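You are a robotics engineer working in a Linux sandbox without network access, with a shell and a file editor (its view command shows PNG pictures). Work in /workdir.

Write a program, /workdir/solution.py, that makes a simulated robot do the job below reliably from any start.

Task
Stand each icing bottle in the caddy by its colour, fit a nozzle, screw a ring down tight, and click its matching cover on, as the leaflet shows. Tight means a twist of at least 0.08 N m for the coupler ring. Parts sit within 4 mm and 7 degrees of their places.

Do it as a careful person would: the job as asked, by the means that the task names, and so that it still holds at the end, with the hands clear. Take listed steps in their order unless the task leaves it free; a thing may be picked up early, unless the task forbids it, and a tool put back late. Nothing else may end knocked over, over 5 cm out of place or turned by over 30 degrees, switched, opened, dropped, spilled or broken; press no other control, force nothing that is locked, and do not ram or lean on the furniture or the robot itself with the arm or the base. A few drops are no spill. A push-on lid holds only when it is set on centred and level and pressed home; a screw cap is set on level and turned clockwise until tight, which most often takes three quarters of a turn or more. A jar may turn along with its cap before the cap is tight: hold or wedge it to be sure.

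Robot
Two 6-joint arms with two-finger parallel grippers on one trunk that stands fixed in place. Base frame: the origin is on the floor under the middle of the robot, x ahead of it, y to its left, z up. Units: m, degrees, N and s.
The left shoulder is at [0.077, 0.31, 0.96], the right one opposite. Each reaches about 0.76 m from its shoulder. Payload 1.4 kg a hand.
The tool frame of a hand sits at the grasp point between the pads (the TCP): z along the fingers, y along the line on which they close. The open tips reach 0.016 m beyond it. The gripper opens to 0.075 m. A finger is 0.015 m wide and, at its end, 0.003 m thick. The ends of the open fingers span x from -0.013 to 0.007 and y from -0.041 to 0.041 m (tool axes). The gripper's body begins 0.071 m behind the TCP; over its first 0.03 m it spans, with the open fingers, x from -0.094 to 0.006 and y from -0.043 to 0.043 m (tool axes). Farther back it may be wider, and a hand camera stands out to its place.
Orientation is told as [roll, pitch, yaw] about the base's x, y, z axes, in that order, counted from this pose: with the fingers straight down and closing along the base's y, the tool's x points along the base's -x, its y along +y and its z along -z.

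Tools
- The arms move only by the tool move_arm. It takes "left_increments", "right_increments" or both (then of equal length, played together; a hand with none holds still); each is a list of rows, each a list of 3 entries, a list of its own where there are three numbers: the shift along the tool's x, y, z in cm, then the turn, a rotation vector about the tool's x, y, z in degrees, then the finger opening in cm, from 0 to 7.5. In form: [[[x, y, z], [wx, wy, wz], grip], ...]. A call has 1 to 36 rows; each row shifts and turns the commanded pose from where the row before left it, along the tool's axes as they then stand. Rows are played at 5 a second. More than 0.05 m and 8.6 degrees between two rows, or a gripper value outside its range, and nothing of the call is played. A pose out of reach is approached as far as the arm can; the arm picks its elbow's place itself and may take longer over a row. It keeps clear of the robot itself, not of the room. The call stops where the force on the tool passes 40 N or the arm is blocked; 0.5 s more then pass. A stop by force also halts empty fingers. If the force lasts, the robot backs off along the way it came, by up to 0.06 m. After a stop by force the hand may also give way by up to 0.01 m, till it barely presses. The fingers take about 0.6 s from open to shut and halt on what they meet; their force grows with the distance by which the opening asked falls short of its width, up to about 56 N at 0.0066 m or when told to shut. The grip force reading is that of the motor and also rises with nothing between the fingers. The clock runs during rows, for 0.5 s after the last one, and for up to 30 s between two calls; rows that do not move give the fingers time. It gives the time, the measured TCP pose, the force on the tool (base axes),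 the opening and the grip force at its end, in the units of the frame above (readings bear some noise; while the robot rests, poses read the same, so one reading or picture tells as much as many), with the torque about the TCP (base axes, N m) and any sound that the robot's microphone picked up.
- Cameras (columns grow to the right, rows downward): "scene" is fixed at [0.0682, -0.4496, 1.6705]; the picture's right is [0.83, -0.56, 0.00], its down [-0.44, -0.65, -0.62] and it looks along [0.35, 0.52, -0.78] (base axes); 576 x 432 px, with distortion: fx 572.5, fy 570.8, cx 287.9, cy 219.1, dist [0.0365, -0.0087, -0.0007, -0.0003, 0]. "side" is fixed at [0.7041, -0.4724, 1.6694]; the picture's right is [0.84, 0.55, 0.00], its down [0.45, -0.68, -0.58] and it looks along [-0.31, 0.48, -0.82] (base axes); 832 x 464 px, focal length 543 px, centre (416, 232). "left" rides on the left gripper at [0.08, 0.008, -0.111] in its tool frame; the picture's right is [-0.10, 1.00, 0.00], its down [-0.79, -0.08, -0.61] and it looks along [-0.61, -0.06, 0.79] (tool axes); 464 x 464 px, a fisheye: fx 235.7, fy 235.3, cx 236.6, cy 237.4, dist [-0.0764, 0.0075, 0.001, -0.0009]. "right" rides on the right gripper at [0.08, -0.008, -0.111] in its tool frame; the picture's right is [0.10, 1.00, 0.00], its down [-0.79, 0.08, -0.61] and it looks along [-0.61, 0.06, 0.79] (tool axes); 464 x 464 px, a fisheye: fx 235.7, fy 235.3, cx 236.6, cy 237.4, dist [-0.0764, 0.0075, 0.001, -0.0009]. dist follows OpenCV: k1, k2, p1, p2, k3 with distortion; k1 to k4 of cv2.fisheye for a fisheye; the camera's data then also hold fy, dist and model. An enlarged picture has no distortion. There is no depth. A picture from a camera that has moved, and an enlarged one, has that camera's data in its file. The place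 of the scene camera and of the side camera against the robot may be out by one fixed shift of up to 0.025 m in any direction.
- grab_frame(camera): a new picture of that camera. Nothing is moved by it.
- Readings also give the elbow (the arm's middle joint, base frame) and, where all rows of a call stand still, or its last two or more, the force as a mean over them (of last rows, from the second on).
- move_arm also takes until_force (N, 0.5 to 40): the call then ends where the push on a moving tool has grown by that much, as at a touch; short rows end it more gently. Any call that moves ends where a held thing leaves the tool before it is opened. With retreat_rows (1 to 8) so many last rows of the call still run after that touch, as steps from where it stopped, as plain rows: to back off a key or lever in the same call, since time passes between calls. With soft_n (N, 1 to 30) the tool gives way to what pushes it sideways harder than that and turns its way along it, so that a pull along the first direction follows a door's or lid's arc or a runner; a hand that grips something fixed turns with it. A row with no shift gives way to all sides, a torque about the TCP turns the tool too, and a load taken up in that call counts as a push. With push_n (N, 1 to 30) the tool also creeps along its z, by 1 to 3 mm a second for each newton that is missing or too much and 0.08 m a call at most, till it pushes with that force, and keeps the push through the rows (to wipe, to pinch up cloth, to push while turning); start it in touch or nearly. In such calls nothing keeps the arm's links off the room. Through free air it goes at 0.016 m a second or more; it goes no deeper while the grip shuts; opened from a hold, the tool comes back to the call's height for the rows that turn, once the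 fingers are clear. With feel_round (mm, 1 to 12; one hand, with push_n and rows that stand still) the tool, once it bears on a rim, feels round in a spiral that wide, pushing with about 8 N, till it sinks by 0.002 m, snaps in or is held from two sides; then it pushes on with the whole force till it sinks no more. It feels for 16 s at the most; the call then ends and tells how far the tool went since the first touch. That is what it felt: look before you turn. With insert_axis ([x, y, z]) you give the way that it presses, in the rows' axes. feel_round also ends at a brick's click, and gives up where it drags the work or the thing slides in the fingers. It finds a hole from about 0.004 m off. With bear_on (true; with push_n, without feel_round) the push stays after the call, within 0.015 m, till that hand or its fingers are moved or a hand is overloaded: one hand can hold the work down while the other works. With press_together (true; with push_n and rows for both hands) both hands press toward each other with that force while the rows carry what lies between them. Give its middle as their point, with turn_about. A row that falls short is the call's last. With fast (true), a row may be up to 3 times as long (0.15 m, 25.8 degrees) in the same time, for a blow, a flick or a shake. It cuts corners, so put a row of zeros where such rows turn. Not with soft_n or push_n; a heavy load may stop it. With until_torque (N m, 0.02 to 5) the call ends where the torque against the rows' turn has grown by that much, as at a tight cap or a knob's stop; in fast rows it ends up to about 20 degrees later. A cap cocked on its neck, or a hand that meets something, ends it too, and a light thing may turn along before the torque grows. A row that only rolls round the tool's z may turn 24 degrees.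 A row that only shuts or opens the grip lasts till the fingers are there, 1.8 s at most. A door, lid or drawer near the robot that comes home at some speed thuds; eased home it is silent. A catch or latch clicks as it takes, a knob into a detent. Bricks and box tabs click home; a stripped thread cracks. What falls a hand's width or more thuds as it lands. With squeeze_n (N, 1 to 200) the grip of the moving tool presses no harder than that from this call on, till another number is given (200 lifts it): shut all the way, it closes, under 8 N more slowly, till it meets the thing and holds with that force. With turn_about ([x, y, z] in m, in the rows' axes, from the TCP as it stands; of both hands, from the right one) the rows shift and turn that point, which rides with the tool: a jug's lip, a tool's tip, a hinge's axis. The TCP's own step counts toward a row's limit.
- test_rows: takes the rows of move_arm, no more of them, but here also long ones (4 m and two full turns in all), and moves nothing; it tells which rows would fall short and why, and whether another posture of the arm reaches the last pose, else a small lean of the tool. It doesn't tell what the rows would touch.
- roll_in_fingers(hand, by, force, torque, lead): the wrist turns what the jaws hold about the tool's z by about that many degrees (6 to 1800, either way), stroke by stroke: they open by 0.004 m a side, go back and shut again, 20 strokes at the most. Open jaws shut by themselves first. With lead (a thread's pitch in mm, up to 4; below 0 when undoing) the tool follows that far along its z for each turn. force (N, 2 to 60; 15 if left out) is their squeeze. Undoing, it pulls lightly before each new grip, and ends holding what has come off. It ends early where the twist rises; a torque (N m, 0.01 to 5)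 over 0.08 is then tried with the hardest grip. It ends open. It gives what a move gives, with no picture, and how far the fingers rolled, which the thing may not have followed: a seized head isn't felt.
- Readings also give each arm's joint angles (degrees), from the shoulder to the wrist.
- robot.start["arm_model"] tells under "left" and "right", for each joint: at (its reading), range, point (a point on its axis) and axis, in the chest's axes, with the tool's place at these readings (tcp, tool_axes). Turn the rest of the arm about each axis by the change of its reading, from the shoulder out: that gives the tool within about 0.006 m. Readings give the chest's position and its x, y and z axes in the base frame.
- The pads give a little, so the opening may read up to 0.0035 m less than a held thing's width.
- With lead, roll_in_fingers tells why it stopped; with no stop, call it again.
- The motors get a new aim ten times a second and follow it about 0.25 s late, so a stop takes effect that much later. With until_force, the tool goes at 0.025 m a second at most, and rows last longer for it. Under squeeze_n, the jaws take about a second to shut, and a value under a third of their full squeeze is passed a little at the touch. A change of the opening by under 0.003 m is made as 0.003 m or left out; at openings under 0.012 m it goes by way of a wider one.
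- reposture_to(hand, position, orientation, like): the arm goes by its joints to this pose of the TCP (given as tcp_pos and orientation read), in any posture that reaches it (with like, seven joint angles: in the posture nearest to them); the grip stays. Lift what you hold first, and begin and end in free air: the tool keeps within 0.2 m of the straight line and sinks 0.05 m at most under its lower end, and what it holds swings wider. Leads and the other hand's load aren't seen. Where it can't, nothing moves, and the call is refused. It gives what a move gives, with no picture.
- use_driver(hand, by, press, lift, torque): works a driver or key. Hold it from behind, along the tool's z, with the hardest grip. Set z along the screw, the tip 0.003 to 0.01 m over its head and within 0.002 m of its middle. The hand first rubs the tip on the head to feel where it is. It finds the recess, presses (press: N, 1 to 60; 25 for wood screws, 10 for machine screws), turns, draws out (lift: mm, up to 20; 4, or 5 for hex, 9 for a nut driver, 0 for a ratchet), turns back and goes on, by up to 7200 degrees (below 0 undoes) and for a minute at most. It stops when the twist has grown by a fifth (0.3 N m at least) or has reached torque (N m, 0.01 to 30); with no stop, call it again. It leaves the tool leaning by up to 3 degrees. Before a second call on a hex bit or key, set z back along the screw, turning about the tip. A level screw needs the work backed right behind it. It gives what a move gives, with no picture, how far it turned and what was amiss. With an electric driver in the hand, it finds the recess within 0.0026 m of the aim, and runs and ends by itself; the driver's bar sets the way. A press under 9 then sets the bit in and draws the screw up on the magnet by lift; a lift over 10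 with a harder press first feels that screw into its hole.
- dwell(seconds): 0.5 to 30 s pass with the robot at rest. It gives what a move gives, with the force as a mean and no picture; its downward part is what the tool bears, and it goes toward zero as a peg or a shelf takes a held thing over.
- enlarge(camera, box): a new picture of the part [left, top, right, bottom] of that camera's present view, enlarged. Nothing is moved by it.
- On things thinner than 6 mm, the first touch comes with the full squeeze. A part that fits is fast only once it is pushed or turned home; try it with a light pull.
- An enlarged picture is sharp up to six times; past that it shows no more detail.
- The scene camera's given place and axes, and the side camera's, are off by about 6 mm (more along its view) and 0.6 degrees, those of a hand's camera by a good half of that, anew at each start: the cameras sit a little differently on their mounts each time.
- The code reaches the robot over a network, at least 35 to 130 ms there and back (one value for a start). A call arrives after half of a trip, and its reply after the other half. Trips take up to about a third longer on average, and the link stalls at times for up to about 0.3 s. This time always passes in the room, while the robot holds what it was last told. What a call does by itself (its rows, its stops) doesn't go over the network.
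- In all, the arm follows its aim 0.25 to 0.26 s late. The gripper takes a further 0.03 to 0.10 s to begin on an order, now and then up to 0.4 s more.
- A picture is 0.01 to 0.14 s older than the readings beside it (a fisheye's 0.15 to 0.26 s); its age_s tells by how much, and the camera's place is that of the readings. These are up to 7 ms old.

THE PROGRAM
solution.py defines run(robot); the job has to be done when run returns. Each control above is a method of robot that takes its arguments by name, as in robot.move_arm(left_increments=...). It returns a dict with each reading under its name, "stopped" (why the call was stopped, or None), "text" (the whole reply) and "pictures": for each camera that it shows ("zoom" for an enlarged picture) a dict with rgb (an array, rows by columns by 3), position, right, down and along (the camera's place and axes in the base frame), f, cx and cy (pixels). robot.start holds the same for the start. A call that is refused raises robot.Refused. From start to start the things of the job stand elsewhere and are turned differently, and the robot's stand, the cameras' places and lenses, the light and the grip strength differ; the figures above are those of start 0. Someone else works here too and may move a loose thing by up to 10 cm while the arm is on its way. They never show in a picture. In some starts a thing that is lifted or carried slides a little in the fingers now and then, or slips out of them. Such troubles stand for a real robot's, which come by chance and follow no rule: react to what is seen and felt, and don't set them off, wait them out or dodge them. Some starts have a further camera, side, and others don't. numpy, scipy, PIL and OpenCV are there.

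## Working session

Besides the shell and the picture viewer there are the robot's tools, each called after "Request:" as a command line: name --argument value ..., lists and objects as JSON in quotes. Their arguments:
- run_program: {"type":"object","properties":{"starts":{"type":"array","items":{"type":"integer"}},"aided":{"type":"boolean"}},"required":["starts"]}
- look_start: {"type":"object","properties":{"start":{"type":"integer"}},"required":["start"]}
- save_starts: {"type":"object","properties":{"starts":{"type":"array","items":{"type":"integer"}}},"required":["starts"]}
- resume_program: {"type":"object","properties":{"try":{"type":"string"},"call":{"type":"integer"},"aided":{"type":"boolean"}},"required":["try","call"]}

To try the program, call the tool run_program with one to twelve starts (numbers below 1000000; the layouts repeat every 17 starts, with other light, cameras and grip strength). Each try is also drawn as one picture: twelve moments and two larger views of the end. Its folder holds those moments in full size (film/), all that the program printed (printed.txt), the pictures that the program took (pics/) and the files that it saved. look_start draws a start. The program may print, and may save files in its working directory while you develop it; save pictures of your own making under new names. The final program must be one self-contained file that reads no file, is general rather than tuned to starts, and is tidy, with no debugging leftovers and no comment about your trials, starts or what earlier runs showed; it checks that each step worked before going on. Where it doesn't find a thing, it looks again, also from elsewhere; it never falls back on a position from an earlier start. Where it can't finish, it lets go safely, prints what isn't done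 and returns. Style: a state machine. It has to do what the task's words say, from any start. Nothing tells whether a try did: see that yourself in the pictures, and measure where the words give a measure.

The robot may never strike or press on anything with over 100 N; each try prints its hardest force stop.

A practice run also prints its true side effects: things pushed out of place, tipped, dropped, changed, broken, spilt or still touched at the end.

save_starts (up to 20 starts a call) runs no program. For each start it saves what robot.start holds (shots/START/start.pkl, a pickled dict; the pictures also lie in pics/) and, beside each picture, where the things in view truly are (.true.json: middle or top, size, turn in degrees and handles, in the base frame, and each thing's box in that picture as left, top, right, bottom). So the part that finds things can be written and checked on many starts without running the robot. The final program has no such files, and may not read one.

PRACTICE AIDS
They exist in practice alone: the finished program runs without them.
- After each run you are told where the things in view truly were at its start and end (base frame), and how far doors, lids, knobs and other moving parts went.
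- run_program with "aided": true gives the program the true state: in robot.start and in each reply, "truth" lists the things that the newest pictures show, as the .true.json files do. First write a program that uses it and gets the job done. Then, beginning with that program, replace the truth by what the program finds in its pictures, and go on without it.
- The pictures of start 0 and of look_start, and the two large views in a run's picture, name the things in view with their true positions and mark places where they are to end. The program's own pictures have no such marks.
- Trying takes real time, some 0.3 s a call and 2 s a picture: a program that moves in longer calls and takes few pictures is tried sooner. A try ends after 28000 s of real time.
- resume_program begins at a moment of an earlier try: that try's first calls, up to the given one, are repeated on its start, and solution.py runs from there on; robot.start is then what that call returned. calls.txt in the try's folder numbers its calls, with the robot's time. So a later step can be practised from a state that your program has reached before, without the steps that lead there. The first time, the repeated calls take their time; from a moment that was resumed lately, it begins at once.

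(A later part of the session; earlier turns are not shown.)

```bash
cd /workdir && wc -l src/*.py dev/*.py && cat src/a_base.py
```

```text
   173 src/a_base.py
   502 src/b_vision.py
   136 src/c_filter.py
   174 src/d_arm.py
   227 src/e_world.py
   226 src/f_plan.py
   458 src/g_job.py
     6 dev/build.py
    19 dev/cam0.py
    29 dev/chk1.py
   100 dev/debug.py
    24 dev/e1.py
    25 dev/e2.py
    21 dev/e3.py
    25 dev/e5.py
    47 dev/edge0.py
    21 dev/fing1.py
    44 dev/fing2.py
    55 dev/fit1.py
     9 dev/fit2.py
    36 dev/fit3.py
    15 dev/fit4.py
    50 dev/fit5.py
    24 dev/ins.py
    20 dev/k1.py
    14 dev/k2.py
     9 dev/k3.py
    22 dev/k4.py
    23 dev/k5.py
    75 dev/lib0.py
    12 dev/m.py
    17 dev/mont.py
    46 dev/o1.py
    31 dev/o2.py
    39 dev/o3.py
    36 dev/o4.py
    37 dev/p1.py
    42 dev/p2.py
    17 dev/p3.py
    17 dev/plot.py
     8 dev/r.py
    19 dev/rect.py
     2 dev/stop.py
    16 dev/summ.py
    21 dev/t1.py
    27 dev/top.py
    11 dev/v1.py
    58 dev/x.py
  3065 total
from collections import Counter

import cv2
import numpy as np
from scipy.spatial.transform import Rotation

MM = 1e-3
DEG = np.pi / 180
UP = np.array([0.0, 0.0, 1.0])
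TABLE_Z = 0.740
TRAY_Z = 0.744
WORK_AREA = np.array([[0.08, -0.62], [0.84, 0.68]])
FINGERS_DOWN = np.diag([-1.0, 1.0, -1.0])
PINCH = np.array([-1, 0, 12]) * MM      # where the pads meet a part, in the tool frame


# ---------------------------------------------------------------- geometry

def rot(vector):
    return cv2.Rodrigues(np.asarray(vector, float))[0]


def rotvec(matrix):
    return Rotation.from_matrix(matrix).as_rotvec()


def unit(v):
    v = np.asarray(v, float)
    return v / (np.linalg.norm(v, axis=-1, keepdims=True) + 1e-12)


def skew(v):
    return np.array([[0, -v[2], v[1]], [v[2], 0, -v[0]], [-v[1], v[0], 0]])


def mesh(*ranges):
    return np.stack(np.meshgrid(*ranges, indexing="ij"), -1).reshape(-1, len(ranges))


def evenly(count, most):
    """At most so many indices, spread evenly over count."""
    return np.linspace(0, count - 1, min(count, most)).astype(int)


def wrap(angle):
    return (angle + np.pi) % (2 * np.pi) - np.pi


def heading(v):
    return np.arctan2(v[1], v[0])


def flat(angle):
    return np.array([np.cos(angle), np.sin(angle), 0.0])


def angle_between(a, b):
    return np.arctan2(np.linalg.norm(np.cross(a, b)), a @ b)


def turn_onto(a, b):
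    """The smallest rotation that takes direction a to direction b."""
    return rot(unit(np.cross(a, b)) * angle_between(a, b))


def attitude(yaw, tilt):
    """Tool axes with a level closing line and the fingers leaning out towards yaw."""
    return rot([0, 0, yaw]) @ rot([0, -tilt, 0]) @ FINGERS_DOWN


class Pose:
    """A rigid placement: origin p and axes R."""

    def __init__(self, p=(0, 0, 0), R=None):
        self.p = np.array(p, float)
        self.R = np.eye(3) if R is None else np.array(R, float)

    def __matmul__(self, other):
        return Pose(self.p + self.R @ other.p, self.R @ other.R)

    def inverse(self):
        return Pose(-self.R.T @ self.p, self.R.T)

    def apply(self, points):
        return np.asarray(points) @ self.R.T + self.p

    def local(self, points):
        return (np.asarray(points) - self.p) @ self.R

    def shifted(self, shift):
        return Pose(self.p + shift, self.R)

    def nudged(self, twist):
        """Shifted by twist[:3] and turned about its own origin by twist[3:]."""
        return Pose(self.p + twist[:3], rot(twist[3:]) @ self.R)

    def turned(self, vector, centre):
        turn = rot(vector)
        return Pose(centre + turn @ (self.p - centre), turn @ self.R)

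    def twist_to(self, other):
        return np.r_[other.p - self.p, rotvec(other.R @ self.R.T)]

    @property
    def axis(self):
        return self.R[:, 2]


def hand_at(pinch, axes):
    return Pose(pinch - axes @ PINCH, axes)


def twist_map(origin, point, axes=np.eye(3)):
    """Maps a twist about origin, given in those axes, to a base-axes twist about point."""
    return np.block([[axes, -skew(point - origin) @ axes], [np.zeros((3, 3)), axes]])


class Chain:
    """One arm's kinematics, from the robot's own arm model."""

    JOINTS = [0, 1, 3, 4, 5, 6]
    LINK_MASS = np.array([0.1, 1.5, 1.0, 0.45, 0.4, 0.6])
    STIFFNESS = np.array([200.0, 200.0, 200.0, 40.0, 40.0, 40.0])

    def __init__(self, model, chest):
        pick = self.JOINTS
        self.points = np.array(model["point"])[pick] + chest
        self.axes = unit(np.array(model["axis"])[pick])
        self.zero = np.array(model["at"])[pick] * DEG
        self.low, self.high = np.array(model["range"])[pick].T * DEG
        self.tool = Pose(np.array(model["tcp"]) + chest,
                         Rotation.from_matrix(np.array(model["tool_axes"]).T).as_matrix())
        self.base = self.points[0]

    def forward(self, q):
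        """The tool's pose, and each joint's point and axis."""
        R, t = np.eye(3), np.zeros(3)
        points, axes = np.empty((6, 3)), np.empty((6, 3))
        for i in range(6):
            points[i], axes[i] = R @ self.points[i] + t, R @ self.axes[i]
            R = R @ rot(self.axes[i] * (q[i] - self.zero[i]))
            t = points[i] - R @ self.points[i]
        return Pose(t, R) @ self.tool, points, axes

    def solve(self, goal, q):
        """Joint angles near q that give this pose, or None."""
        q = np.array(q, float)
        for _ in range(25):
            tool, points, axes = self.forward(q)
            miss = tool.twist_to(goal)
            if np.abs(miss).max() < 2e-5:
                return q
            J = np.vstack([np.cross(axes, tool.p - points).T, axes.T])
            step = J.T @ np.linalg.solve(J @ J.T + 1e-5 * np.eye(6), miss)
            q += step * min(1.0, 0.5 / np.abs(step).max())
            q[2] = max(q[2], 16 * DEG)
        return None

    def margin(self, q):
        """How far the posture is from a joint's end or a stretched elbow."""
        if q is None:
            return -1.0
        return min((q - self.low).min(), (self.high - q).min(), q[2] - 26 * DEG)

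    def jacobian(self, q, point):
        _, points, axes = self.forward(q)
        return np.vstack([np.cross(axes, point - points).T, axes.T])

    def weight_torque(self, q):
        tool, points, axes = self.forward(q)
        middles = (points + np.vstack([points[1:], tool.p])) / 2
        weights = -9.81 * self.LINK_MASS[:, None] * UP
        return np.array([axes[i] @ np.cross(middles[i:] - points[i], weights[i:]).sum(0) for i in range(6)])
```

```bash
cd /workdir && cat src/b_vision.py
```

```text
# ---------------------------------------------------------------- pictures

PINK, YELLOW, GREEN, BLUE, PALE, WOOD, OTHER = range(7)
COLOUR_NAMES = ("pink", "yellow", "green", "blue")


def colour_classes(rgb):
    hue, richness, level = np.moveaxis(cv2.cvtColor(rgb / 255, cv2.COLOR_RGB2HSV), -1, 0)
    return np.select([level < 0.06,
                      ((hue > 315) | (hue < 14)) & (richness > 0.28),
                      (hue > 38) & (hue < 65) & (richness > 0.62),
                      (hue >= 65) & (hue < 150) & (richness > 0.35),
                      (hue > 185) & (hue < 245) & (richness > 0.27),
                      richness < 0.35,
                      (hue >= 14) & (hue < 42)],
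                     [OTHER, PINK, YELLOW, GREEN, BLUE, PALE, WOOD], OTHER)


class Picture:
    """One picture with its lens; points are given in the camera's own axes."""

    def __init__(self, data):
        self.rgb = data["rgb"]
        self.size = np.array(self.rgb.shape[1::-1])
        self.focal = np.array([data["f"], data.get("fy", data["f"])], float)
        self.centre = np.array([data["cx"], data["cy"]], float) - 0.5
        self.lens = data.get("model")
        self.dist = np.array(data.get("dist", np.zeros(5)), float)
        axes = np.array([data["right"], data["down"], data["along"]], float).T
        self.given = Pose(data["position"], Rotation.from_matrix(axes).as_matrix())
        self.soft = cv2.GaussianBlur(self.rgb.astype(np.float32), (0, 0), 0.7 if self.lens else 1.0)
        self.classes = colour_classes(self.soft)

    def project(self, points):
        xy, z, k = points[..., :2], points[..., 2:], self.dist
        if self.lens == "fisheye":
            r = np.linalg.norm(xy, axis=-1, keepdims=True) + 1e-12
            a = np.minimum(np.arctan2(r, z), 1.5)
            u = xy / r * a * (1 + a**2 * (k[0] + a**2 * (k[1] + a**2 * (k[2] + a**2 * k[3]))))
        else:
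            u = xy / np.maximum(z, 1e-3)
            r2 = np.minimum((u * u).sum(-1, keepdims=True), 2.0)
            u = u * (1 + r2 * (k[0] + r2 * k[1]))
        return u * self.focal + self.centre

    def rays(self, pixels):
        u = (np.asarray(pixels, float) - self.centre) / self.focal
        seen = np.linalg.norm(u, axis=-1, keepdims=True) + 1e-12
        a, k = seen, self.dist
        for _ in range(8):
            a = seen / (1 + a**2 * (k[0] + a**2 * k[1]))
        if self.lens == "fisheye":
            return np.concatenate([u / seen * np.sin(a), np.cos(a)], -1)
        return unit(np.concatenate([u / seen * a, np.ones_like(a)], -1))

    def shows(self, pixels, border=3):
        inside = ((pixels > border) & (pixels < self.size - 1 - border)).all(-1)
        if self.lens == "fisheye":
            inside &= np.linalg.norm(pixels - self.centre, axis=-1) < self.size[0] / 2 - border
        return inside

    def sample(self, pixels):
        grid = np.asarray(pixels, np.float32).reshape(len(pixels), -1, 2)
        out = cv2.remap(self.soft, grid[..., 0], grid[..., 1], cv2.INTER_CUBIC, borderMode=cv2.BORDER_REPLICATE)
        return out.reshape(np.shape(pixels)[:-1] + (3,))

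    def class_at(self, pixels):
        column, row = np.moveaxis(np.clip(np.rint(pixels), 0, self.size - 1).astype(int), -1, 0)
        return np.where(self.shows(pixels), self.classes[row, column], OTHER)


# ---------------------------------------------------------------- shapes

ANY, LIGHT, DARK, TINT = range(4)     # what marks an edge; LIGHT and DARK tell of its inner side


class Edges:
    """Points on a shape's visible edges, each with a tangent, a step to the inner side and a cue."""

    def __init__(self, points, tangents, inward, cues):
        self.points, self.tangents, self.inward, self.cues = points, tangents, inward, cues

    @staticmethod
    def join(parts):
        return Edges(*(np.concatenate([getattr(e, name) for e in parts])
                       for name in ("points", "tangents", "inward", "cues")))

    @staticmethod
    def circle(centre, radius, cue, gap):
        a = np.linspace(0, 2 * np.pi, max(16, int(2 * np.pi * radius / gap)), endpoint=False)
        out = np.c_[np.cos(a), np.sin(a), 0 * a]
        return Edges(centre + radius * out, np.cross(UP, out), -out, np.full(len(a), cue))

    @staticmethod
    def line(a, b, inward, cue, gap):
        a, b = np.asarray(a, float), np.asarray(b, float)
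        n = max(2, int(np.linalg.norm(b - a) / gap))
        share = (np.arange(n)[:, None] + 0.5) / n
        return Edges(a + share * (b - a), np.tile(unit(b - a), (n, 1)), np.tile(inward, (n, 1)), np.full(n, cue))

    def only(self, keep):
        return Edges(self.points[keep], self.tangents[keep], self.inward[keep], self.cues[keep])


class Lathe:
    """A round part about its z axis, with its foot at the origin. All figures are in mm.

    outline and bore are (radius, height) pairs; rims are (radius, height, cue) creases or colour
    borders; walls are (radius, height, radius, height, cue) stretches that show as silhouettes;
    skin is the height at which its own colour shows; finest is the largest pixel at which it can be told;
    least is the share of its edge points that a picture has to bear out.
    """

    STEPS = np.r_[np.arange(1, 12), np.arange(12, 110, 2)] * MM

    def __init__(self, name, outline, rims, walls, skin, finest, least, bore=None):
        self.name, self.skin, self.finest, self.least = name, skin * MM, finest * MM, least
        self.outline = np.array(outline) * MM
        self.bore = None if bore is None else np.array(bore) * MM
        self.rims = [(r * MM, z * MM, cue) for r, z, cue in rims]
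        self.walls = [(*(np.array(wall[:4]) * MM), wall[4]) for wall in walls]
        self.radius, self.height = self.outline.max(0)
        self.middle = UP * self.height / 2
        self.span = np.hypot(self.radius, self.height / 2)

    def hides(self, points, eye, grow):
        """Which points the part hides from the eye."""
        sight = unit(eye - points)
        ahead = np.maximum(((self.middle - points) * sight).sum(1) - self.span, 0)
        near = np.linalg.norm(np.cross(self.middle - points, sight), axis=1) < self.span + abs(grow)
        way = points[near, None] + sight[near, None] * (ahead[near, None] + self.STEPS)[..., None]
        r, z = np.hypot(way[..., 0], way[..., 1]), way[..., 2]
        solid = (z > -grow) & (z < self.height + grow) & (r < self.radius_at(z) + grow)
        if self.bore is not None:
            solid &= r > np.interp(z, *self.bore.T[::-1]) - grow
        hidden = np.zeros(len(points), bool)
        hidden[near] = solid.any(1)
        return hidden

    def radius_at(self, height):
        return np.interp(height, *self.outline.T[::-1])

    def distance(self, points):
        r, z = np.hypot(points[..., 0], points[..., 1]), points[..., 2]
        heights = np.linspace(0, self.height, 25)
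        out = np.maximum(r[..., None] - self.radius_at(heights), 0)
        return np.hypot(out, np.maximum(np.abs(z[..., None] - heights) - self.height / 48, 0)).min(-1)

    def skin_points(self, feet, axis, eye, aside=0.0):
        """Where parts standing on these feet show their own colour to the eye."""
        core = feet + self.skin * axis
        across = unit(np.cross(axis, eye - core))
        return core + self.radius_at(self.skin) * (np.cos(aside) * np.cross(across, axis) + np.sin(aside) * across)

    def edges(self, eye, gap):
        parts = [Edges.circle(UP * z, r, cue, gap) for r, z, cue in self.rims]
        for r0, z0, r1, z1, cue in self.walls:
            cosine = (r0 + (r0 - r1) / (z1 - z0) * (z0 - eye[2])) / (np.hypot(*eye[:2]) + 1e-9)
            if abs(cosine) < 0.97:
                for side in (1, -1):
                    out = flat(heading(eye) + side * np.arccos(cosine))
                    parts.append(Edges.line(out * r0 + UP * z0, out * r1 + UP * z1, -out, cue, gap))
        edges = Edges.join(parts)
        return edges.only(~self.hides(edges.points, eye, -0.15 * MM))


def box_hides(points, eye, normals, offsets):
    """Which points the convex solid {normals . x <= offsets} hides from the eye."""
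    start = offsets - normals @ eye
    pace = (points - eye) @ normals.T
    with np.errstate(divide="ignore", invalid="ignore"):
        share = start / pace
    enter = np.where(pace < 0, share, 0).max(1)
    leave = np.where(pace >= 0, share, 1).min(1)
    return enter < np.minimum(leave, 1)


class Block:
    """A convex solid, given by its faces' outward NORMALS and their OFFSETS from the origin."""

    NORMALS = OFFSETS = None
    finest, least = 3 * MM, 0.55

    def hides(self, points, eye, grow):
        return box_hides(points, eye, self.NORMALS, self.OFFSETS + grow)

    def distance(self, points):
        return (points @ self.NORMALS.T - self.OFFSETS).max(-1)


class Leaflet(Block):
    """The leaflet on its stand, with the middle of its lower edge at the origin, leaning towards +x."""

    HALF, LEAN, HEIGHT = 0.215, 35 * DEG, 0.27
    NORMALS = np.array([[-np.cos(LEAN), 0, np.sin(LEAN)], [1, 0, 0], [0, 1, 0], [0, -1, 0], [0, 0, 1]])
    OFFSETS = np.array([0, 0.2, HALF, HALF, HEIGHT])
    name, middle, span = "leaflet", np.zeros(3), HALF

    def edges(self, eye, gap):
        slope, half = np.array([np.sin(self.LEAN), 0, np.cos(self.LEAN)]), np.array([0, self.HALF, 0])
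        sides = [Edges.line(k * half, k * half + 0.05 * slope, -k * unit(half), LIGHT, gap) for k in (1, -1)]
        return Edges.join(sides + [Edges.line(-half, half, slope, LIGHT, 3 * gap)])


class Caddy(Block):
    """The wooden block, with its foot's middle at the origin and its holes along x, pink to blue."""

    HALF = np.array([133, 40]) * MM
    HEIGHT, FLOOR = 28 * MM, 8 * MM
    HOLES = (np.arange(4) - 1.5) * 66 * MM
    HOLE_RADIUS = 21 * MM
    TAG_Y, TAG_HALF = -31 * MM, np.array([18, 6]) * MM
    TAGS = np.c_[HOLES, [TAG_Y] * 4, [HEIGHT] * 4]
    NORMALS = np.array([[1, 0, 0], [-1, 0, 0], [0, 1, 0], [0, -1, 0], [0, 0, 1.0]])
    OFFSETS = np.r_[np.repeat(HALF, 2), HEIGHT]
    name, middle, span = "caddy", UP * HEIGHT, 0.14

    def frame(self, centre, half, trim, cue, gap):
        lines = []
        for k in range(4):
            out, along = flat(k * np.pi / 2), flat((k + 1) * np.pi / 2)
            middle, reach = centre + out * half[k % 2], along * (half[1 - k % 2] - trim)
            lines.append(Edges.line(middle - reach, middle + reach, -out, cue, gap))
        return lines

    def edges(self, eye, gap):
        gap *= 2
        parts = self.frame(self.middle, self.HALF, 6 * MM, ANY, gap * 1.5)
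        for tag in self.TAGS:
            parts.append(Edges.circle(tag * [1, 0, 1], self.HOLE_RADIUS, ANY, gap))
            parts += self.frame(tag, self.TAG_HALF, MM, TINT, gap * 0.7)
        return Edges.join(parts)


class Fingers:
    """The gripper as its own camera sees it, in the tool frame."""

    OUTER = np.array([[6, 3.4, 13], [6, 5.7, 0], [6, 7.5, -10], [6, 15.7, -30], [6, 23.9, -50]]) * MM
    INNER = np.array([[-8.2, 0.1, 12], [-18.5, 0.1, 0], [-34.5, 1.6, -15], [-46.8, 2.3, -30]]) * MM
    name, middle, span = "fingers", np.zeros(3), 0.07

    def __init__(self, opening):
        self.half = opening / 2

    def hides(self, points, eye, grow):
        hidden = box_hides(points, eye, np.array([[1, 0, 0], [-1, 0, 0], [0, 1, 0], [0, -1, 0], [0, 0, 1.0]]),
                           np.array([10, 95, 28, 28, -56]) * MM + [grow, grow, self.half, self.half, grow])
        for side in (1, -1):
            normals = np.array([[1, 0, 0], [0, 0, 1], [0, -side, 0], [0, side, 0.33], [-1, 0, 0.97]])
            offsets = np.array([6.5 * MM, 16 * MM, -self.half, self.half + 7.5 * MM, 19.5 * MM])
            hidden |= box_hides(points, eye, normals, offsets + grow)
        return hidden

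    def edges(self, eye, gap):
        parts = []
        for side in (1, -1):
            for corners, inward in ((self.OUTER, [0, -side, 0]), (self.INNER, [1, 0, 0])):
                corners = corners * [1, side, 1] + [0, side * self.half, 0]
                parts += [Edges.line(a, b, inward, ANY, gap) for a, b in zip(corners, corners[1:])]
        return Edges.join(parts)


BOTTLE = Lathe(
    "bottle", skin=30, finest=2.4, least=0.6,
    outline=[(19, 0), (19, 64), (17.5, 66.7), (10.5, 71.5), (10.5, 84), (7.4, 84.1), (5.6, 94)],
    rims=[(19, 57, TINT), (4.5, 94, TINT), (18.7, 0.6, ANY)],
    walls=[(19, 3, 19, 55, ANY)])
NOZZLE = Lathe(
    "nozzle", skin=14, finest=0.9, least=0.42,
    outline=[(10, 0), (10, 1), (8.5, 1.1), (8.5, 11.5), (2.9, 32)],
    rims=[(10, 1, ANY), (8.55, 1.2, DARK), (2.9, 32, LIGHT), (2.1, 32, DARK)],
    walls=[(8.5, 2, 8.5, 11, ANY), (7.7, 14.4, 3.1, 31, ANY)])
RING = Lathe(
    "ring", skin=9, finest=1.0, least=0.6,
    outline=[(14.5, 0), (14.5, 14.5), (13.8, 14.6), (13.8, 16)],
    bore=[(12, 0), (12, 14), (9.1, 14.1), (9.1, 16)],
    rims=[(9.1, 16, ANY), (14.45, 0, ANY), (13.8, 16, ANY)],
    walls=[(14.55, 1, 14.55, 14, ANY)])
COVER = Lathe(
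    "cover", skin=11, finest=1.0, least=0.55,
    outline=[(8.5, 0), (8.5, 17.5), (7.8, 19.2), (6, 20)],
    rims=[(8.45, 0, TINT), (7.9, 19.1, TINT)],
    walls=[(8.5, 1, 8.5, 17, TINT)])
CADDY, LEAFLET = Caddy(), Leaflet()


# ---------------------------------------------------------------- fitting shapes to pictures

def edge_strength(step, colour, cues):
    """How well a colour step towards the inner side fits each cue, relative to the brightness there."""
    level = np.linalg.norm(colour, axis=-1) + 25
    light = (step * unit(colour)).sum(-1)
    tint = np.sqrt(np.maximum((step * step).sum(-1) - light**2, 0))
    cues = cues.reshape((-1,) + (1,) * (light.ndim - 1))
    light = np.select([cues == LIGHT, cues == DARK, cues == TINT],
                      [np.maximum(light, 0), np.maximum(-light, 0), 0.3 * np.abs(light)], np.abs(light))
    return np.hypot(light, tint * np.where((cues == LIGHT) | (cues == DARK), light > 0, 2.5)) / level


class View:
    """A picture together with its camera's pose and the solids that may block the sight."""

    def __init__(self, picture, camera, blockers=()):
        self.picture, self.camera, self.blockers = picture, camera, blockers

    def project(self, points):
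        return self.picture.project(self.camera.local(points))

    def pixel_size(self, point):
        return np.linalg.norm(point - self.camera.p) / self.picture.focal[0]

    def clear(self, points):
        """Which points lie in the picture with nothing before them."""
        keep = self.picture.shows(self.project(points))
        grow = 0.6 * MM + 1.5 * self.pixel_size(points.mean(0))
        for shape, pose in self.blockers:
            if keep.any():
                keep[keep] = ~shape.hides(pose.local(points[keep]), pose.local(self.camera.p), grow)
        return keep

    def outline(self, shape, pose, spacing=3.0):
        """Visible edge points with their pixels, inward normals and cues, and the share not hidden."""
        gap = max(spacing * self.pixel_size(pose.apply(shape.middle)), 0.5 * MM)
        edges = shape.edges(pose.local(self.camera.p), gap)
        keep = self.clear(pose.apply(edges.points))
        edges = edges.only(keep)
        points = pose.apply(edges.points)
        pixels = self.project(points)
        along = unit(self.project(points + 1e-4 * edges.tangents @ pose.R.T) - pixels)
        normals = along[:, ::-1] * [-1, 1]
        inner = self.project(points + 1e-4 * edges.inward @ pose.R.T) - pixels
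        normals *= np.where((inner * normals).sum(1) < 0, -1, 1)[:, None]
        return points, pixels, normals, edges.cues, keep.mean()

    def nearest_edges(self, pixels, normals, cues, reach):
        """The distance along each normal to the likeliest edge, and that edge's strength."""
        steps = np.arange(-reach - 1, reach + 1.01, 0.5)
        line = pixels[:, None] + normals[:, None] * steps[:, None]
        side = normals[:, None, ::-1] * [-1, 1]
        colours = sum(self.picture.sample(line + k * side) for k in (-1, 0, 1)) / 3
        change = colours[:, 2:] - colours[:, :-2]
        strength = edge_strength(change, (colours[:, 2:] + colours[:, :-2]) / 2, cues)
        peak = (strength[:, 1:-1] >= strength[:, 2:]) & (strength[:, 1:-1] > strength[:, :-2])
        appeal = np.where(peak, np.sqrt(strength[:, 1:-1]), 0) * np.exp(-0.7 * (steps[2:-2] / reach) ** 2)
        rows, best = np.arange(len(pixels)), appeal.argmax(1) + 1
        found = np.where(appeal.max(1) > 0, strength[rows, best], 0)
        size = np.linalg.norm(change, axis=2)
        best = np.clip(best + np.stack([size[rows, best + k] for k in (-1, 0, 1)]).argmax(0) - 1, 1, len(steps) - 4)
        a, b, c = (size[rows, best + k] for k in (-1, 0, 1))
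        fine = np.clip(0.5 * (a - c) / np.minimum(a - 2 * b + c, -1e-6), -1, 1)
        return steps[best + 1] + 0.5 * fine, found

    def contrast(self, places, normals, cues, step):
        """How well an outline matches the picture; places holds, for each edge point, a row of pixels."""
        across = normals[:, None] * max(0.7, step * 0.6)
        inner, outer = self.picture.sample(places + across), self.picture.sample(places - across)
        strength = edge_strength(inner - outer, (inner + outer) / 2, cues)
        return (self.picture.shows(places) * strength / (strength + 0.12)).mean(0)

    def match(self, shape, pose, shifts, step):
        """How well the shape matches the picture at each of these shifts from the pose."""
        points, _, normals, cues, share = self.outline(shape, pose)
        if len(points) < 12 or share < 0.35:
            return np.zeros(len(shifts))
        keep = evenly(len(points), 60)
        return self.contrast(self.project(points[keep, None] + shifts), normals[keep], cues[keep], step)

    def hits(self, pixels, height):
        """Where the rays through these pixels meet that level, as far as that is in the work area."""
        rays = self.picture.rays(pixels[self.picture.shows(pixels)]) @ self.camera.R.T
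        points = self.camera.p + rays * (height - self.camera.p[2]) / np.minimum(rays[:, 2:], -1e-3)
        return points[((points[:, :2] > WORK_AREA[0]) & (points[:, :2] < WORK_AREA[1])).all(1)]

    def class_at(self, points):
        return self.picture.class_at(self.project(points))

    def colour_of(self, shape, pose):
        """The colour class that most of the part's skin shows, or None if there is no such class."""
        if shape is BOTTLE and abs(unit(self.camera.p - pose.p) @ pose.axis) > np.cos(28 * DEG):
            return None
        points = shape.skin_points(pose.p, pose.axis, self.camera.p, np.linspace(-0.9, 0.9, 9)[:, None])
        counts = np.bincount(self.class_at(points[self.clear(points)]), minlength=OTHER + 1)
        return int(counts.argmax()) if counts.max() >= max(2, 0.6 * counts.sum()) else None

    def rough_twist(self, shape, pose, spread):
        """The likeliest twist that slides the shape's outline onto its best match in the picture."""
        points, pixels, normals, cues, _ = self.outline(shape, pose)
        if len(points) < 12:
            return np.zeros(6)
        anchor = points.mean(0)
        lens = self.slopes(anchor[None])[0] @ twist_map(pose.apply(shape.middle), anchor)[:3]
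        doubt = lens @ spread @ lens.T + np.eye(2)
        reach = min(3.5 * np.sqrt(np.linalg.eigvalsh(doubt)[-1]), 90.0)
        step = max(1.0, reach / 30)
        shifts, keep = mesh(*[np.arange(-reach, reach + 1e-6, step)] * 2), evenly(len(points), 160)
        match = self.contrast(pixels[keep, None] + shifts, normals[keep], cues[keep], step)
        shift = shifts[np.argmax(match - 0.004 * ((shifts @ np.linalg.inv(doubt)) * shifts).sum(1))]
        return spread @ lens.T @ np.linalg.solve(doubt, shift)

    def fit(self, shape, pose, spread, guess=None):
        """Fits the shape's pose to the picture, given the covariance of the twist about its middle."""
        centre = pose.apply(shape.middle)
        start, to_foot = Pose(centre, pose.R), Pose(-shape.middle)
        twist = start.twist_to(guess @ Pose(shape.middle)) if guess else self.rough_twist(shape, pose, spread)
        scale = 1.0 if self.picture.lens else max(1.3, 0.4 * MM / self.pixel_size(centre))
        for reach in np.array([4, 3.5, 3, 2, 2, 1.5]) * scale:
            now = start.nudged(twist)
            points, pixels, normals, cues, share = self.outline(shape, now @ to_foot)
            if len(points) < 12:
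                return None
            misses, strength = self.nearest_edges(pixels, normals, cues, reach)
            pull = np.einsum("ni,nij->nj", normals, self.slopes(points))
            J = np.c_[pull, np.cross(points - now.p, pull)]
            wanted = misses + J @ twist
            trust = np.clip((strength - 0.012) / 0.04, 0, 1) / (0.6 * scale) ** 2
            for _ in range(4):
                left = wanted - J @ twist
                weights = trust / (1 + (left / (0.3 * reach)) ** 2) ** 2
                info, evidence = J.T @ (J * weights[:, None]), J.T @ (weights * wanted)
                twist = spread @ np.linalg.solve(np.eye(6) + info @ spread, evidence)
        agree = (np.abs(wanted - J @ twist) < 0.6 * scale) & (strength > 0.025)
        return Fit(start.nudged(twist) @ to_foot, twist, info, evidence, agree.mean(), share, len(points))

    def slopes(self, points):
        """Pixels moved per metre that the points move along each base axis."""
        pixels = self.project(points)
        return np.stack([(self.project(points + 1e-5 * e) - pixels) / 1e-5 for e in np.eye(3)], -1)


class Fit:
    """A fitted pose, with what the picture tells of its twist and how many edge points agree."""

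    def __init__(self, pose, twist, info, evidence, quality, share, count):
        self.pose, self.twist, self.info, self.evidence = pose, twist, info, evidence
        self.quality, self.share, self.count = quality, share, count


# ---------------------------------------------------------------- finding things

def best_apart(found, gap, count):
    """The best of these (score, pose, middle) finds whose middles lie apart."""
    kept = []
    for score, pose, middle in sorted(found, key=lambda find: -find[0]):
        if score > 0.2 and len(kept) < count and all(np.linalg.norm(middle - m) > gap for _, m in kept):
            kept.append((pose, middle))
    return [pose for pose, _ in kept]


def sweep_part(view, shape, stances, classes):
    """Likely poses of a part that rests in one of these stances (poses over the origin)."""
    step = 1.4 if view.picture.lens else 2.5
    pixels = mesh(*[np.arange(0, size, step) for size in view.picture.size])
    found = []
    for stance in stances:
        middle = stance.apply(shape.middle)
        feet = view.hits(pixels, middle[2]) - middle + stance.p
        feet = feet[np.isin(view.class_at(shape.skin_points(feet, stance.axis, view.camera.p)), classes)]
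        tiles, tile_of = np.unique(np.rint(feet[:, :2] / 0.04) @ [1000, 1], return_inverse=True)
        for tile in range(len(tiles)):
            some = feet[tile_of == tile]
            centre = some.mean(0)
            if len(some) > 3 and view.pixel_size(centre) < max(shape.finest, 1.8 * MM):
                scores = view.match(shape, Pose(centre, stance.R), some - centre, step)
                pose = Pose(some[scores.argmax()], stance.R)
                found.append((scores.max(), pose, pose.apply(shape.middle)))
    return best_apart(found, shape.radius, 14)


def sweep_caddy(view):
    """Likely poses of the caddy, from the colours of its tags."""
    pixels = mesh(*[np.arange(0, size, 2.0) for size in view.picture.size])
    spots = view.hits(pixels, TABLE_Z + CADDY.HEIGHT)
    classes = view.class_at(spots)
    tinted = [spots[classes == colour] for colour in range(4)]
    tinted = [some[evenly(len(some), 1200)] for some in tinted]
    found = []
    for yaw in np.arange(0, 360, 3) * DEG:
        R = rot(yaw * UP)
        tags = CADDY.TAGS @ R.T
        feet = np.vstack([some - tag for some, tag in zip(tinted, tags)])
        feet = feet[(view.class_at(feet[:, None] + tags) == np.arange(4)).sum(1) >= 3]
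        tiles, tile_of = np.unique(np.rint(feet[:, :2] / 0.06) @ [1000, 1], return_inverse=True)
        for tile in range(len(tiles)):
            centre = feet[tile_of == tile].mean(0)
            shifts = mesh(np.arange(-24, 25, 2), np.arange(-20, 21, 2), [0]) * MM @ R.T
            scores = view.match(CADDY, Pose(centre, R), shifts, 2.5)
            found.append((scores.max(), Pose(centre + shifts[scores.argmax()], R), centre + tags[0]))
    return best_apart(found, 0.02, 4)


def sweep_leaflet(view, caddy):
    """Likely poses of the leaflet, which stands behind the caddy."""
    centre = caddy.p + [0.12, 0.04, 0]
    shifts = mesh(np.arange(-90, 110, 4), np.arange(-160, 160, 4), [0]) * MM
    found = []
    for yaw in np.arange(-12, 12.1, 1.5) * DEG:
        scores = view.match(LEAFLET, Pose(centre, rot(yaw * UP)), shifts, 3)
        pose = Pose(centre + shifts[scores.argmax()], rot(yaw * UP))
        found.append((scores.max(), pose, pose.p))
    return best_apart(found, 0.01, 2)
```

```bash
cd /workdir && cat src/c_filter.py src/d_arm.py
```

```text
# ---------------------------------------------------------------- what is known of the arms and things

def sigmas(across, up, lean, spin):
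    """Standard deviations of a twist, from mm and degrees."""
    return np.array([across * MM, across * MM, up * MM, lean * DEG, lean * DEG, spin * DEG])


class Belief:
    """One Kalman filter over the arms' errors and the poses of the things."""

    def __init__(self):
        self.x, self.P = np.zeros(0), np.zeros((0, 0))

    def add(self, doubt):
        where = slice(len(self.x), len(self.x) + len(doubt))
        self.x, self.P = np.pad(self.x, (0, len(doubt))), np.pad(self.P, (0, len(doubt)))
        self.loosen(where, np.diag(doubt))
        return where

    def loosen(self, where, root, keep=1.0):
        """Keeps that share of what is known of these states and adds the covariance root @ root.T."""
        self.x[where] *= keep
        self.P[where, :] *= keep
        self.P[:, where] *= keep
        self.P[where, where] += root @ root.T

    def blank(self):
        return np.zeros((6, len(self.x)))

    def update(self, H, fit, floor):
        gain = self.P @ H.T @ np.linalg.inv(np.eye(6) + fit.info @ (H @ self.P @ H.T + floor))
        self.x += gain @ fit.evidence
        self.P -= gain @ fit.info @ H @ self.P
        self.P = (self.P + self.P.T) / 2


class Thing:
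    """A thing with an estimated pose, relative to its holder (an arm or another thing) if it has one."""

    def __init__(self, belief, shape, colour=None):
        self.belief, self.shape, self.colour = belief, shape, colour
        self.where = belief.add(np.zeros(6))
        self.anchor = self.holder = self.last_place = None
        self.fast = False

    def __str__(self):
        return self.shape.name if self.colour is None else f"{COLOUR_NAMES[self.colour]} {self.shape.name}"

    @property
    def known(self):
        return self.anchor is not None and (not isinstance(self.holder, Thing) or self.holder.known)

    @property
    def in_hand(self):
        return self.holder is not None and not isinstance(self.holder, Thing)

    @property
    def own(self):
        return self.anchor.nudged(self.belief.x[self.where])

    @property
    def pose(self):
        return self.holder.pose @ self.own if self.holder else self.own

    @property
    def middle(self):
        return self.pose.apply(self.shape.middle)

    def root(self, doubt):
        """A square root of the covariance for that doubt; a thing in the hand pivots about the pinch."""
        return twist_map(PINCH if self.in_hand else self.anchor.p, self.anchor.p) * doubt

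    def put(self, own, doubt, holder=None):
        self.anchor, self.holder = own, holder
        self.belief.loosen(self.where, self.root(doubt), keep=0.0)

    def loosen(self, doubt):
        self.belief.loosen(self.where, self.root(doubt))

    def lose(self):
        self.last_place = self.pose.p
        self.anchor = self.holder = None
        self.fast = False

    def sensitivity(self, point):
        """How the state moves the thing, as a twist about that point."""
        H = self.holder.sensitivity(point) if self.holder else self.belief.blank()
        H[:, self.where] = twist_map(self.pose.p, point, self.holder.pose.R if self.holder else np.eye(3))
        return H


class Calibration:
    """Where one arm's tool and camera truly are, for given readings."""

    STRAY = sigmas(0.6, 0.6, 0.25, 0.25)

    def __init__(self, belief, chain, mount):
        self.belief, self.chain, self.mount = belief, chain, mount
        self.stand = belief.add(sigmas(6, 6, 1.0, 1.0))
        self.offsets = belief.add(np.array([1.0, 1.0, 1.0, 2.5, 2.0, 2.0]) * DEG)
        self.sag = belief.add(np.array([0.001, 0.1, 0.15, 1.0, 1.0, 0.001]) * DEG)
        self.seat = belief.add(sigmas(2.8, 2.8, 0.35, 0.35))
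        self.stray = belief.add(self.STRAY)

    def moved(self, change):
        """What the model does not explain is forgotten as the posture changes."""
        keep = np.exp(-np.linalg.norm(change) / 0.8 - 0.01)
        self.belief.loosen(self.stray, np.diag(self.STRAY) * np.sqrt(1 - keep**2), keep)

    def bend(self, q):
        return self.belief.x[self.offsets] + self.belief.x[self.sag] * self.chain.weight_torque(q)

    def true(self, read, q):
        x, chain = self.belief.x, self.chain
        tool = chain.forward(q + self.bend(q))[0] @ chain.forward(q)[0].inverse() @ read
        return tool.turned(x[self.stand][3:], chain.base).shifted(x[self.stand][:3]).nudged(x[self.stray])

    def posture(self, goal, q):
        """The joint readings, near q, at which the tool is truly at the goal; None if there are none."""
        x = self.belief.x
        plain = goal.nudged(-x[self.stray]).shifted(-x[self.stand][:3]).turned(-x[self.stand][3:], self.chain.base)
        bent = self.chain.solve(plain, q)
        return None if bent is None else bent - self.bend(bent - x[self.offsets])

    def camera(self, tool):
        return tool @ self.mount.nudged(self.belief.x[self.seat])

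    def sensitivity(self, tool, q, point):
        H, J = self.belief.blank(), self.chain.jacobian(q, point)
        H[:, self.stand] = twist_map(self.chain.base, point)
        H[:, self.offsets] = J
        H[:, self.sag] = J * self.chain.weight_torque(q)
        H[:, self.stray] = twist_map(tool.p, point)
        return H


# ---------------------------------------------------------------- one arm

class Trouble(Exception):
    """A step did not work; the state machine decides what to do about it."""


class Link:
    """The robot, its latest readings and what it has heard."""

    def __init__(self, robot):
        self.robot, self.state = robot, robot.start
        self.arms, self.heard = [], ""

    def call(self, control, **arguments):
        try:
            reply = getattr(self.robot, control)(**arguments)
        except self.robot.Refused as refusal:
            raise Trouble(f"{control} was refused: {refusal}")
        self.heard += str(reply.get("heard", ""))
        if "left_tcp_pos" in reply:
            self.state = reply
            for arm in self.arms:
                arm.refresh()
        return reply


class Arm:
    """Moves one hand to true poses and looks through its camera.

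    Rows are steps of a commanded pose that cannot be read, so the arm keeps its own reckoning of it. In free
    air that reckoning is drawn towards the reading, which also makes up for what the soft joints leave over.
    """

    CATCH_UP = 0.5

    def __init__(self, link, belief, side):
        self.link, self.side = link, side
        start = link.state
        self.chain = Chain(start["arm_model"][side], np.array(start["chest position"]))
        self.sign = np.sign(self.chain.base[1])
        self.lens = Picture(start["pictures"][side])
        self.q = self.joints()
        self.command = self.read = self.reading()
        self.grip = min(self.opening, 0.075)
        self.model = Calibration(belief, self.chain, self.read.inverse() @ self.lens.given)
        link.arms.append(self)

    def value(self, name):
        return np.array(self.link.state[f"{self.side}_{name}"], float)

    def joints(self):
        return self.value("joint angles")[Chain.JOINTS] * DEG

    def reading(self):
        turn = Rotation.from_euler("xyz", self.value("orientation"), degrees=True).as_matrix()
        return Pose(self.value("tcp_pos"), turn @ FINGERS_DOWN)

    def refresh(self):
        self.model.moved(self.joints() - self.q)
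        self.q, self.read = self.joints(), self.reading()

    @property
    def opening(self):
        return float(self.value("opening"))

    @property
    def pose(self):
        return self.model.true(self.read, self.q)

    @property
    def camera(self):
        return self.model.camera(self.pose)

    def sensitivity(self, point):
        return self.model.sensitivity(self.pose, self.q, point)

    def camera_sensitivity(self, point):
        H = self.sensitivity(point)
        H[:, self.model.seat] = twist_map(self.camera.p, point, self.pose.R)
        return H

    def bearing(self, point):
        return heading(point - self.chain.base)

    def range(self, point):
        return np.linalg.norm((point - self.chain.base)[:2])

    def posture(self, goal):
        seed = np.r_[self.q[0] + wrap(self.bearing(goal.p) - self.bearing(self.read.p)) / self.chain.axes[0, 2],
                     np.array([30, 90, 50, 90, 0]) * DEG]
        return self.model.posture(goal, seed)

    def margin(self, goal):
        """How far that pose is within reach, as an angle; the camera has to stay off the arm's own post."""
        lens = goal.apply(self.model.mount.p)
        outward = (lens - self.chain.base) @ flat(self.bearing(goal.p))
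        if outward < (0.16 if lens[2] < 0.89 else 0.085) or self.range(goal.p) > 0.72:
            return -1.0
        return self.chain.margin(self.posture(goal))

    def readings_for(self, goals):
        """The readings at which the tool is truly at these poses."""
        postures = [self.posture(goal) for goal in [self.pose, *goals]]
        if any(q is None for q in postures):
            raise Trouble(f"a pose is out of the {self.side} arm's reach")
        now, *others = (self.chain.forward(q)[0] for q in postures)
        return [other @ now.inverse() @ self.read for other in others]

    def rows(self, path, step, turn):
        """Rows that take the commanded pose along a path."""
        rows, here = [], self.command
        for goal in path:
            twist = here.twist_to(goal)
            count = int(max(np.linalg.norm(twist[:3]) / step, np.linalg.norm(twist[3:]) / turn)) + 1
            for _ in range(count):
                rows.append([(here.R.T @ twist[:3] / count * 100).tolist(),
                             (here.R.T @ twist[3:] / count / DEG).tolist(), self.grip * 100])
                here = here.nudged(twist / count)
        return rows

    def play(self, path, step=0.035, turn=8 * DEG, rest=0, **options):
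        """Takes the commanded pose along a path. Returns why that was cut short, or None."""
        rows = self.rows(path, step, turn) + [[[0, 0, 0], [0, 0, 0], self.grip * 100]] * rest
        for first in range(0, len(rows), 36):
            reply = self.link.call("move_arm", **{f"{self.side}_increments": rows[first:first + 36]}, **options)
            if reply["stopped"] or "out of reach" in reply["text"]:
                self.command = self.read
                return reply["stopped"] or "out of reach"
        self.command = path[-1] if path else self.command
        return None

    @property
    def blocked(self):
        """Whether something holds the hand up."""
        return (self.read.p - self.command.p)[2] > 2.2 * MM and self.value("force")[2] > 5.0

    def go(self, *goals, **pace):
        """Moves through true poses. Returns False if something holds the hand up at the end."""
        stop = self.play(self.readings_for(goals), **pace)
        if stop:
            raise Trouble(f"the {self.side} arm stopped: {stop}")
        if self.blocked:
            return False
        self.command = self.command.nudged(self.CATCH_UP * self.command.twist_to(self.read))
        return True

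    def pressing(self, read, force):
        """The command at which the soft joints, standing at that reading, press straight down at the pinch."""
        q = self.chain.solve(read, self.q)
        if q is None:
            raise Trouble(f"a pose is out of the {self.side} arm's reach")
        J = self.chain.jacobian(q, read.p)
        load = np.r_[-force * UP, np.cross(read.R @ PINCH, -force * UP)]
        return read.nudged(J @ (J.T @ load / self.chain.STIFFNESS))

    def set_grip(self, opening, **options):
        self.grip = opening
        self.play([], rest=2, **options)

    def photograph(self, point=None, radius=None):
        """A whole picture, or an enlarged one of a ball round that point."""
        if point is None:
            data = self.link.call("grab_frame", camera=self.side)["pictures"][self.side]
        else:
            local = self.camera.local(point)
            half = np.clip(radius / np.linalg.norm(local) * self.lens.focal[0], 36, 110)
            middle = np.clip(self.lens.project(local), half, self.lens.size - half)
            box = [int(v) for v in np.r_[middle - half, middle + half]]
            data = self.link.call("enlarge", camera=self.side, box=box)["pictures"]["zoom"]
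        picture = Picture(data)
        self.read = picture.given @ self.model.mount.inverse()
        return picture
```

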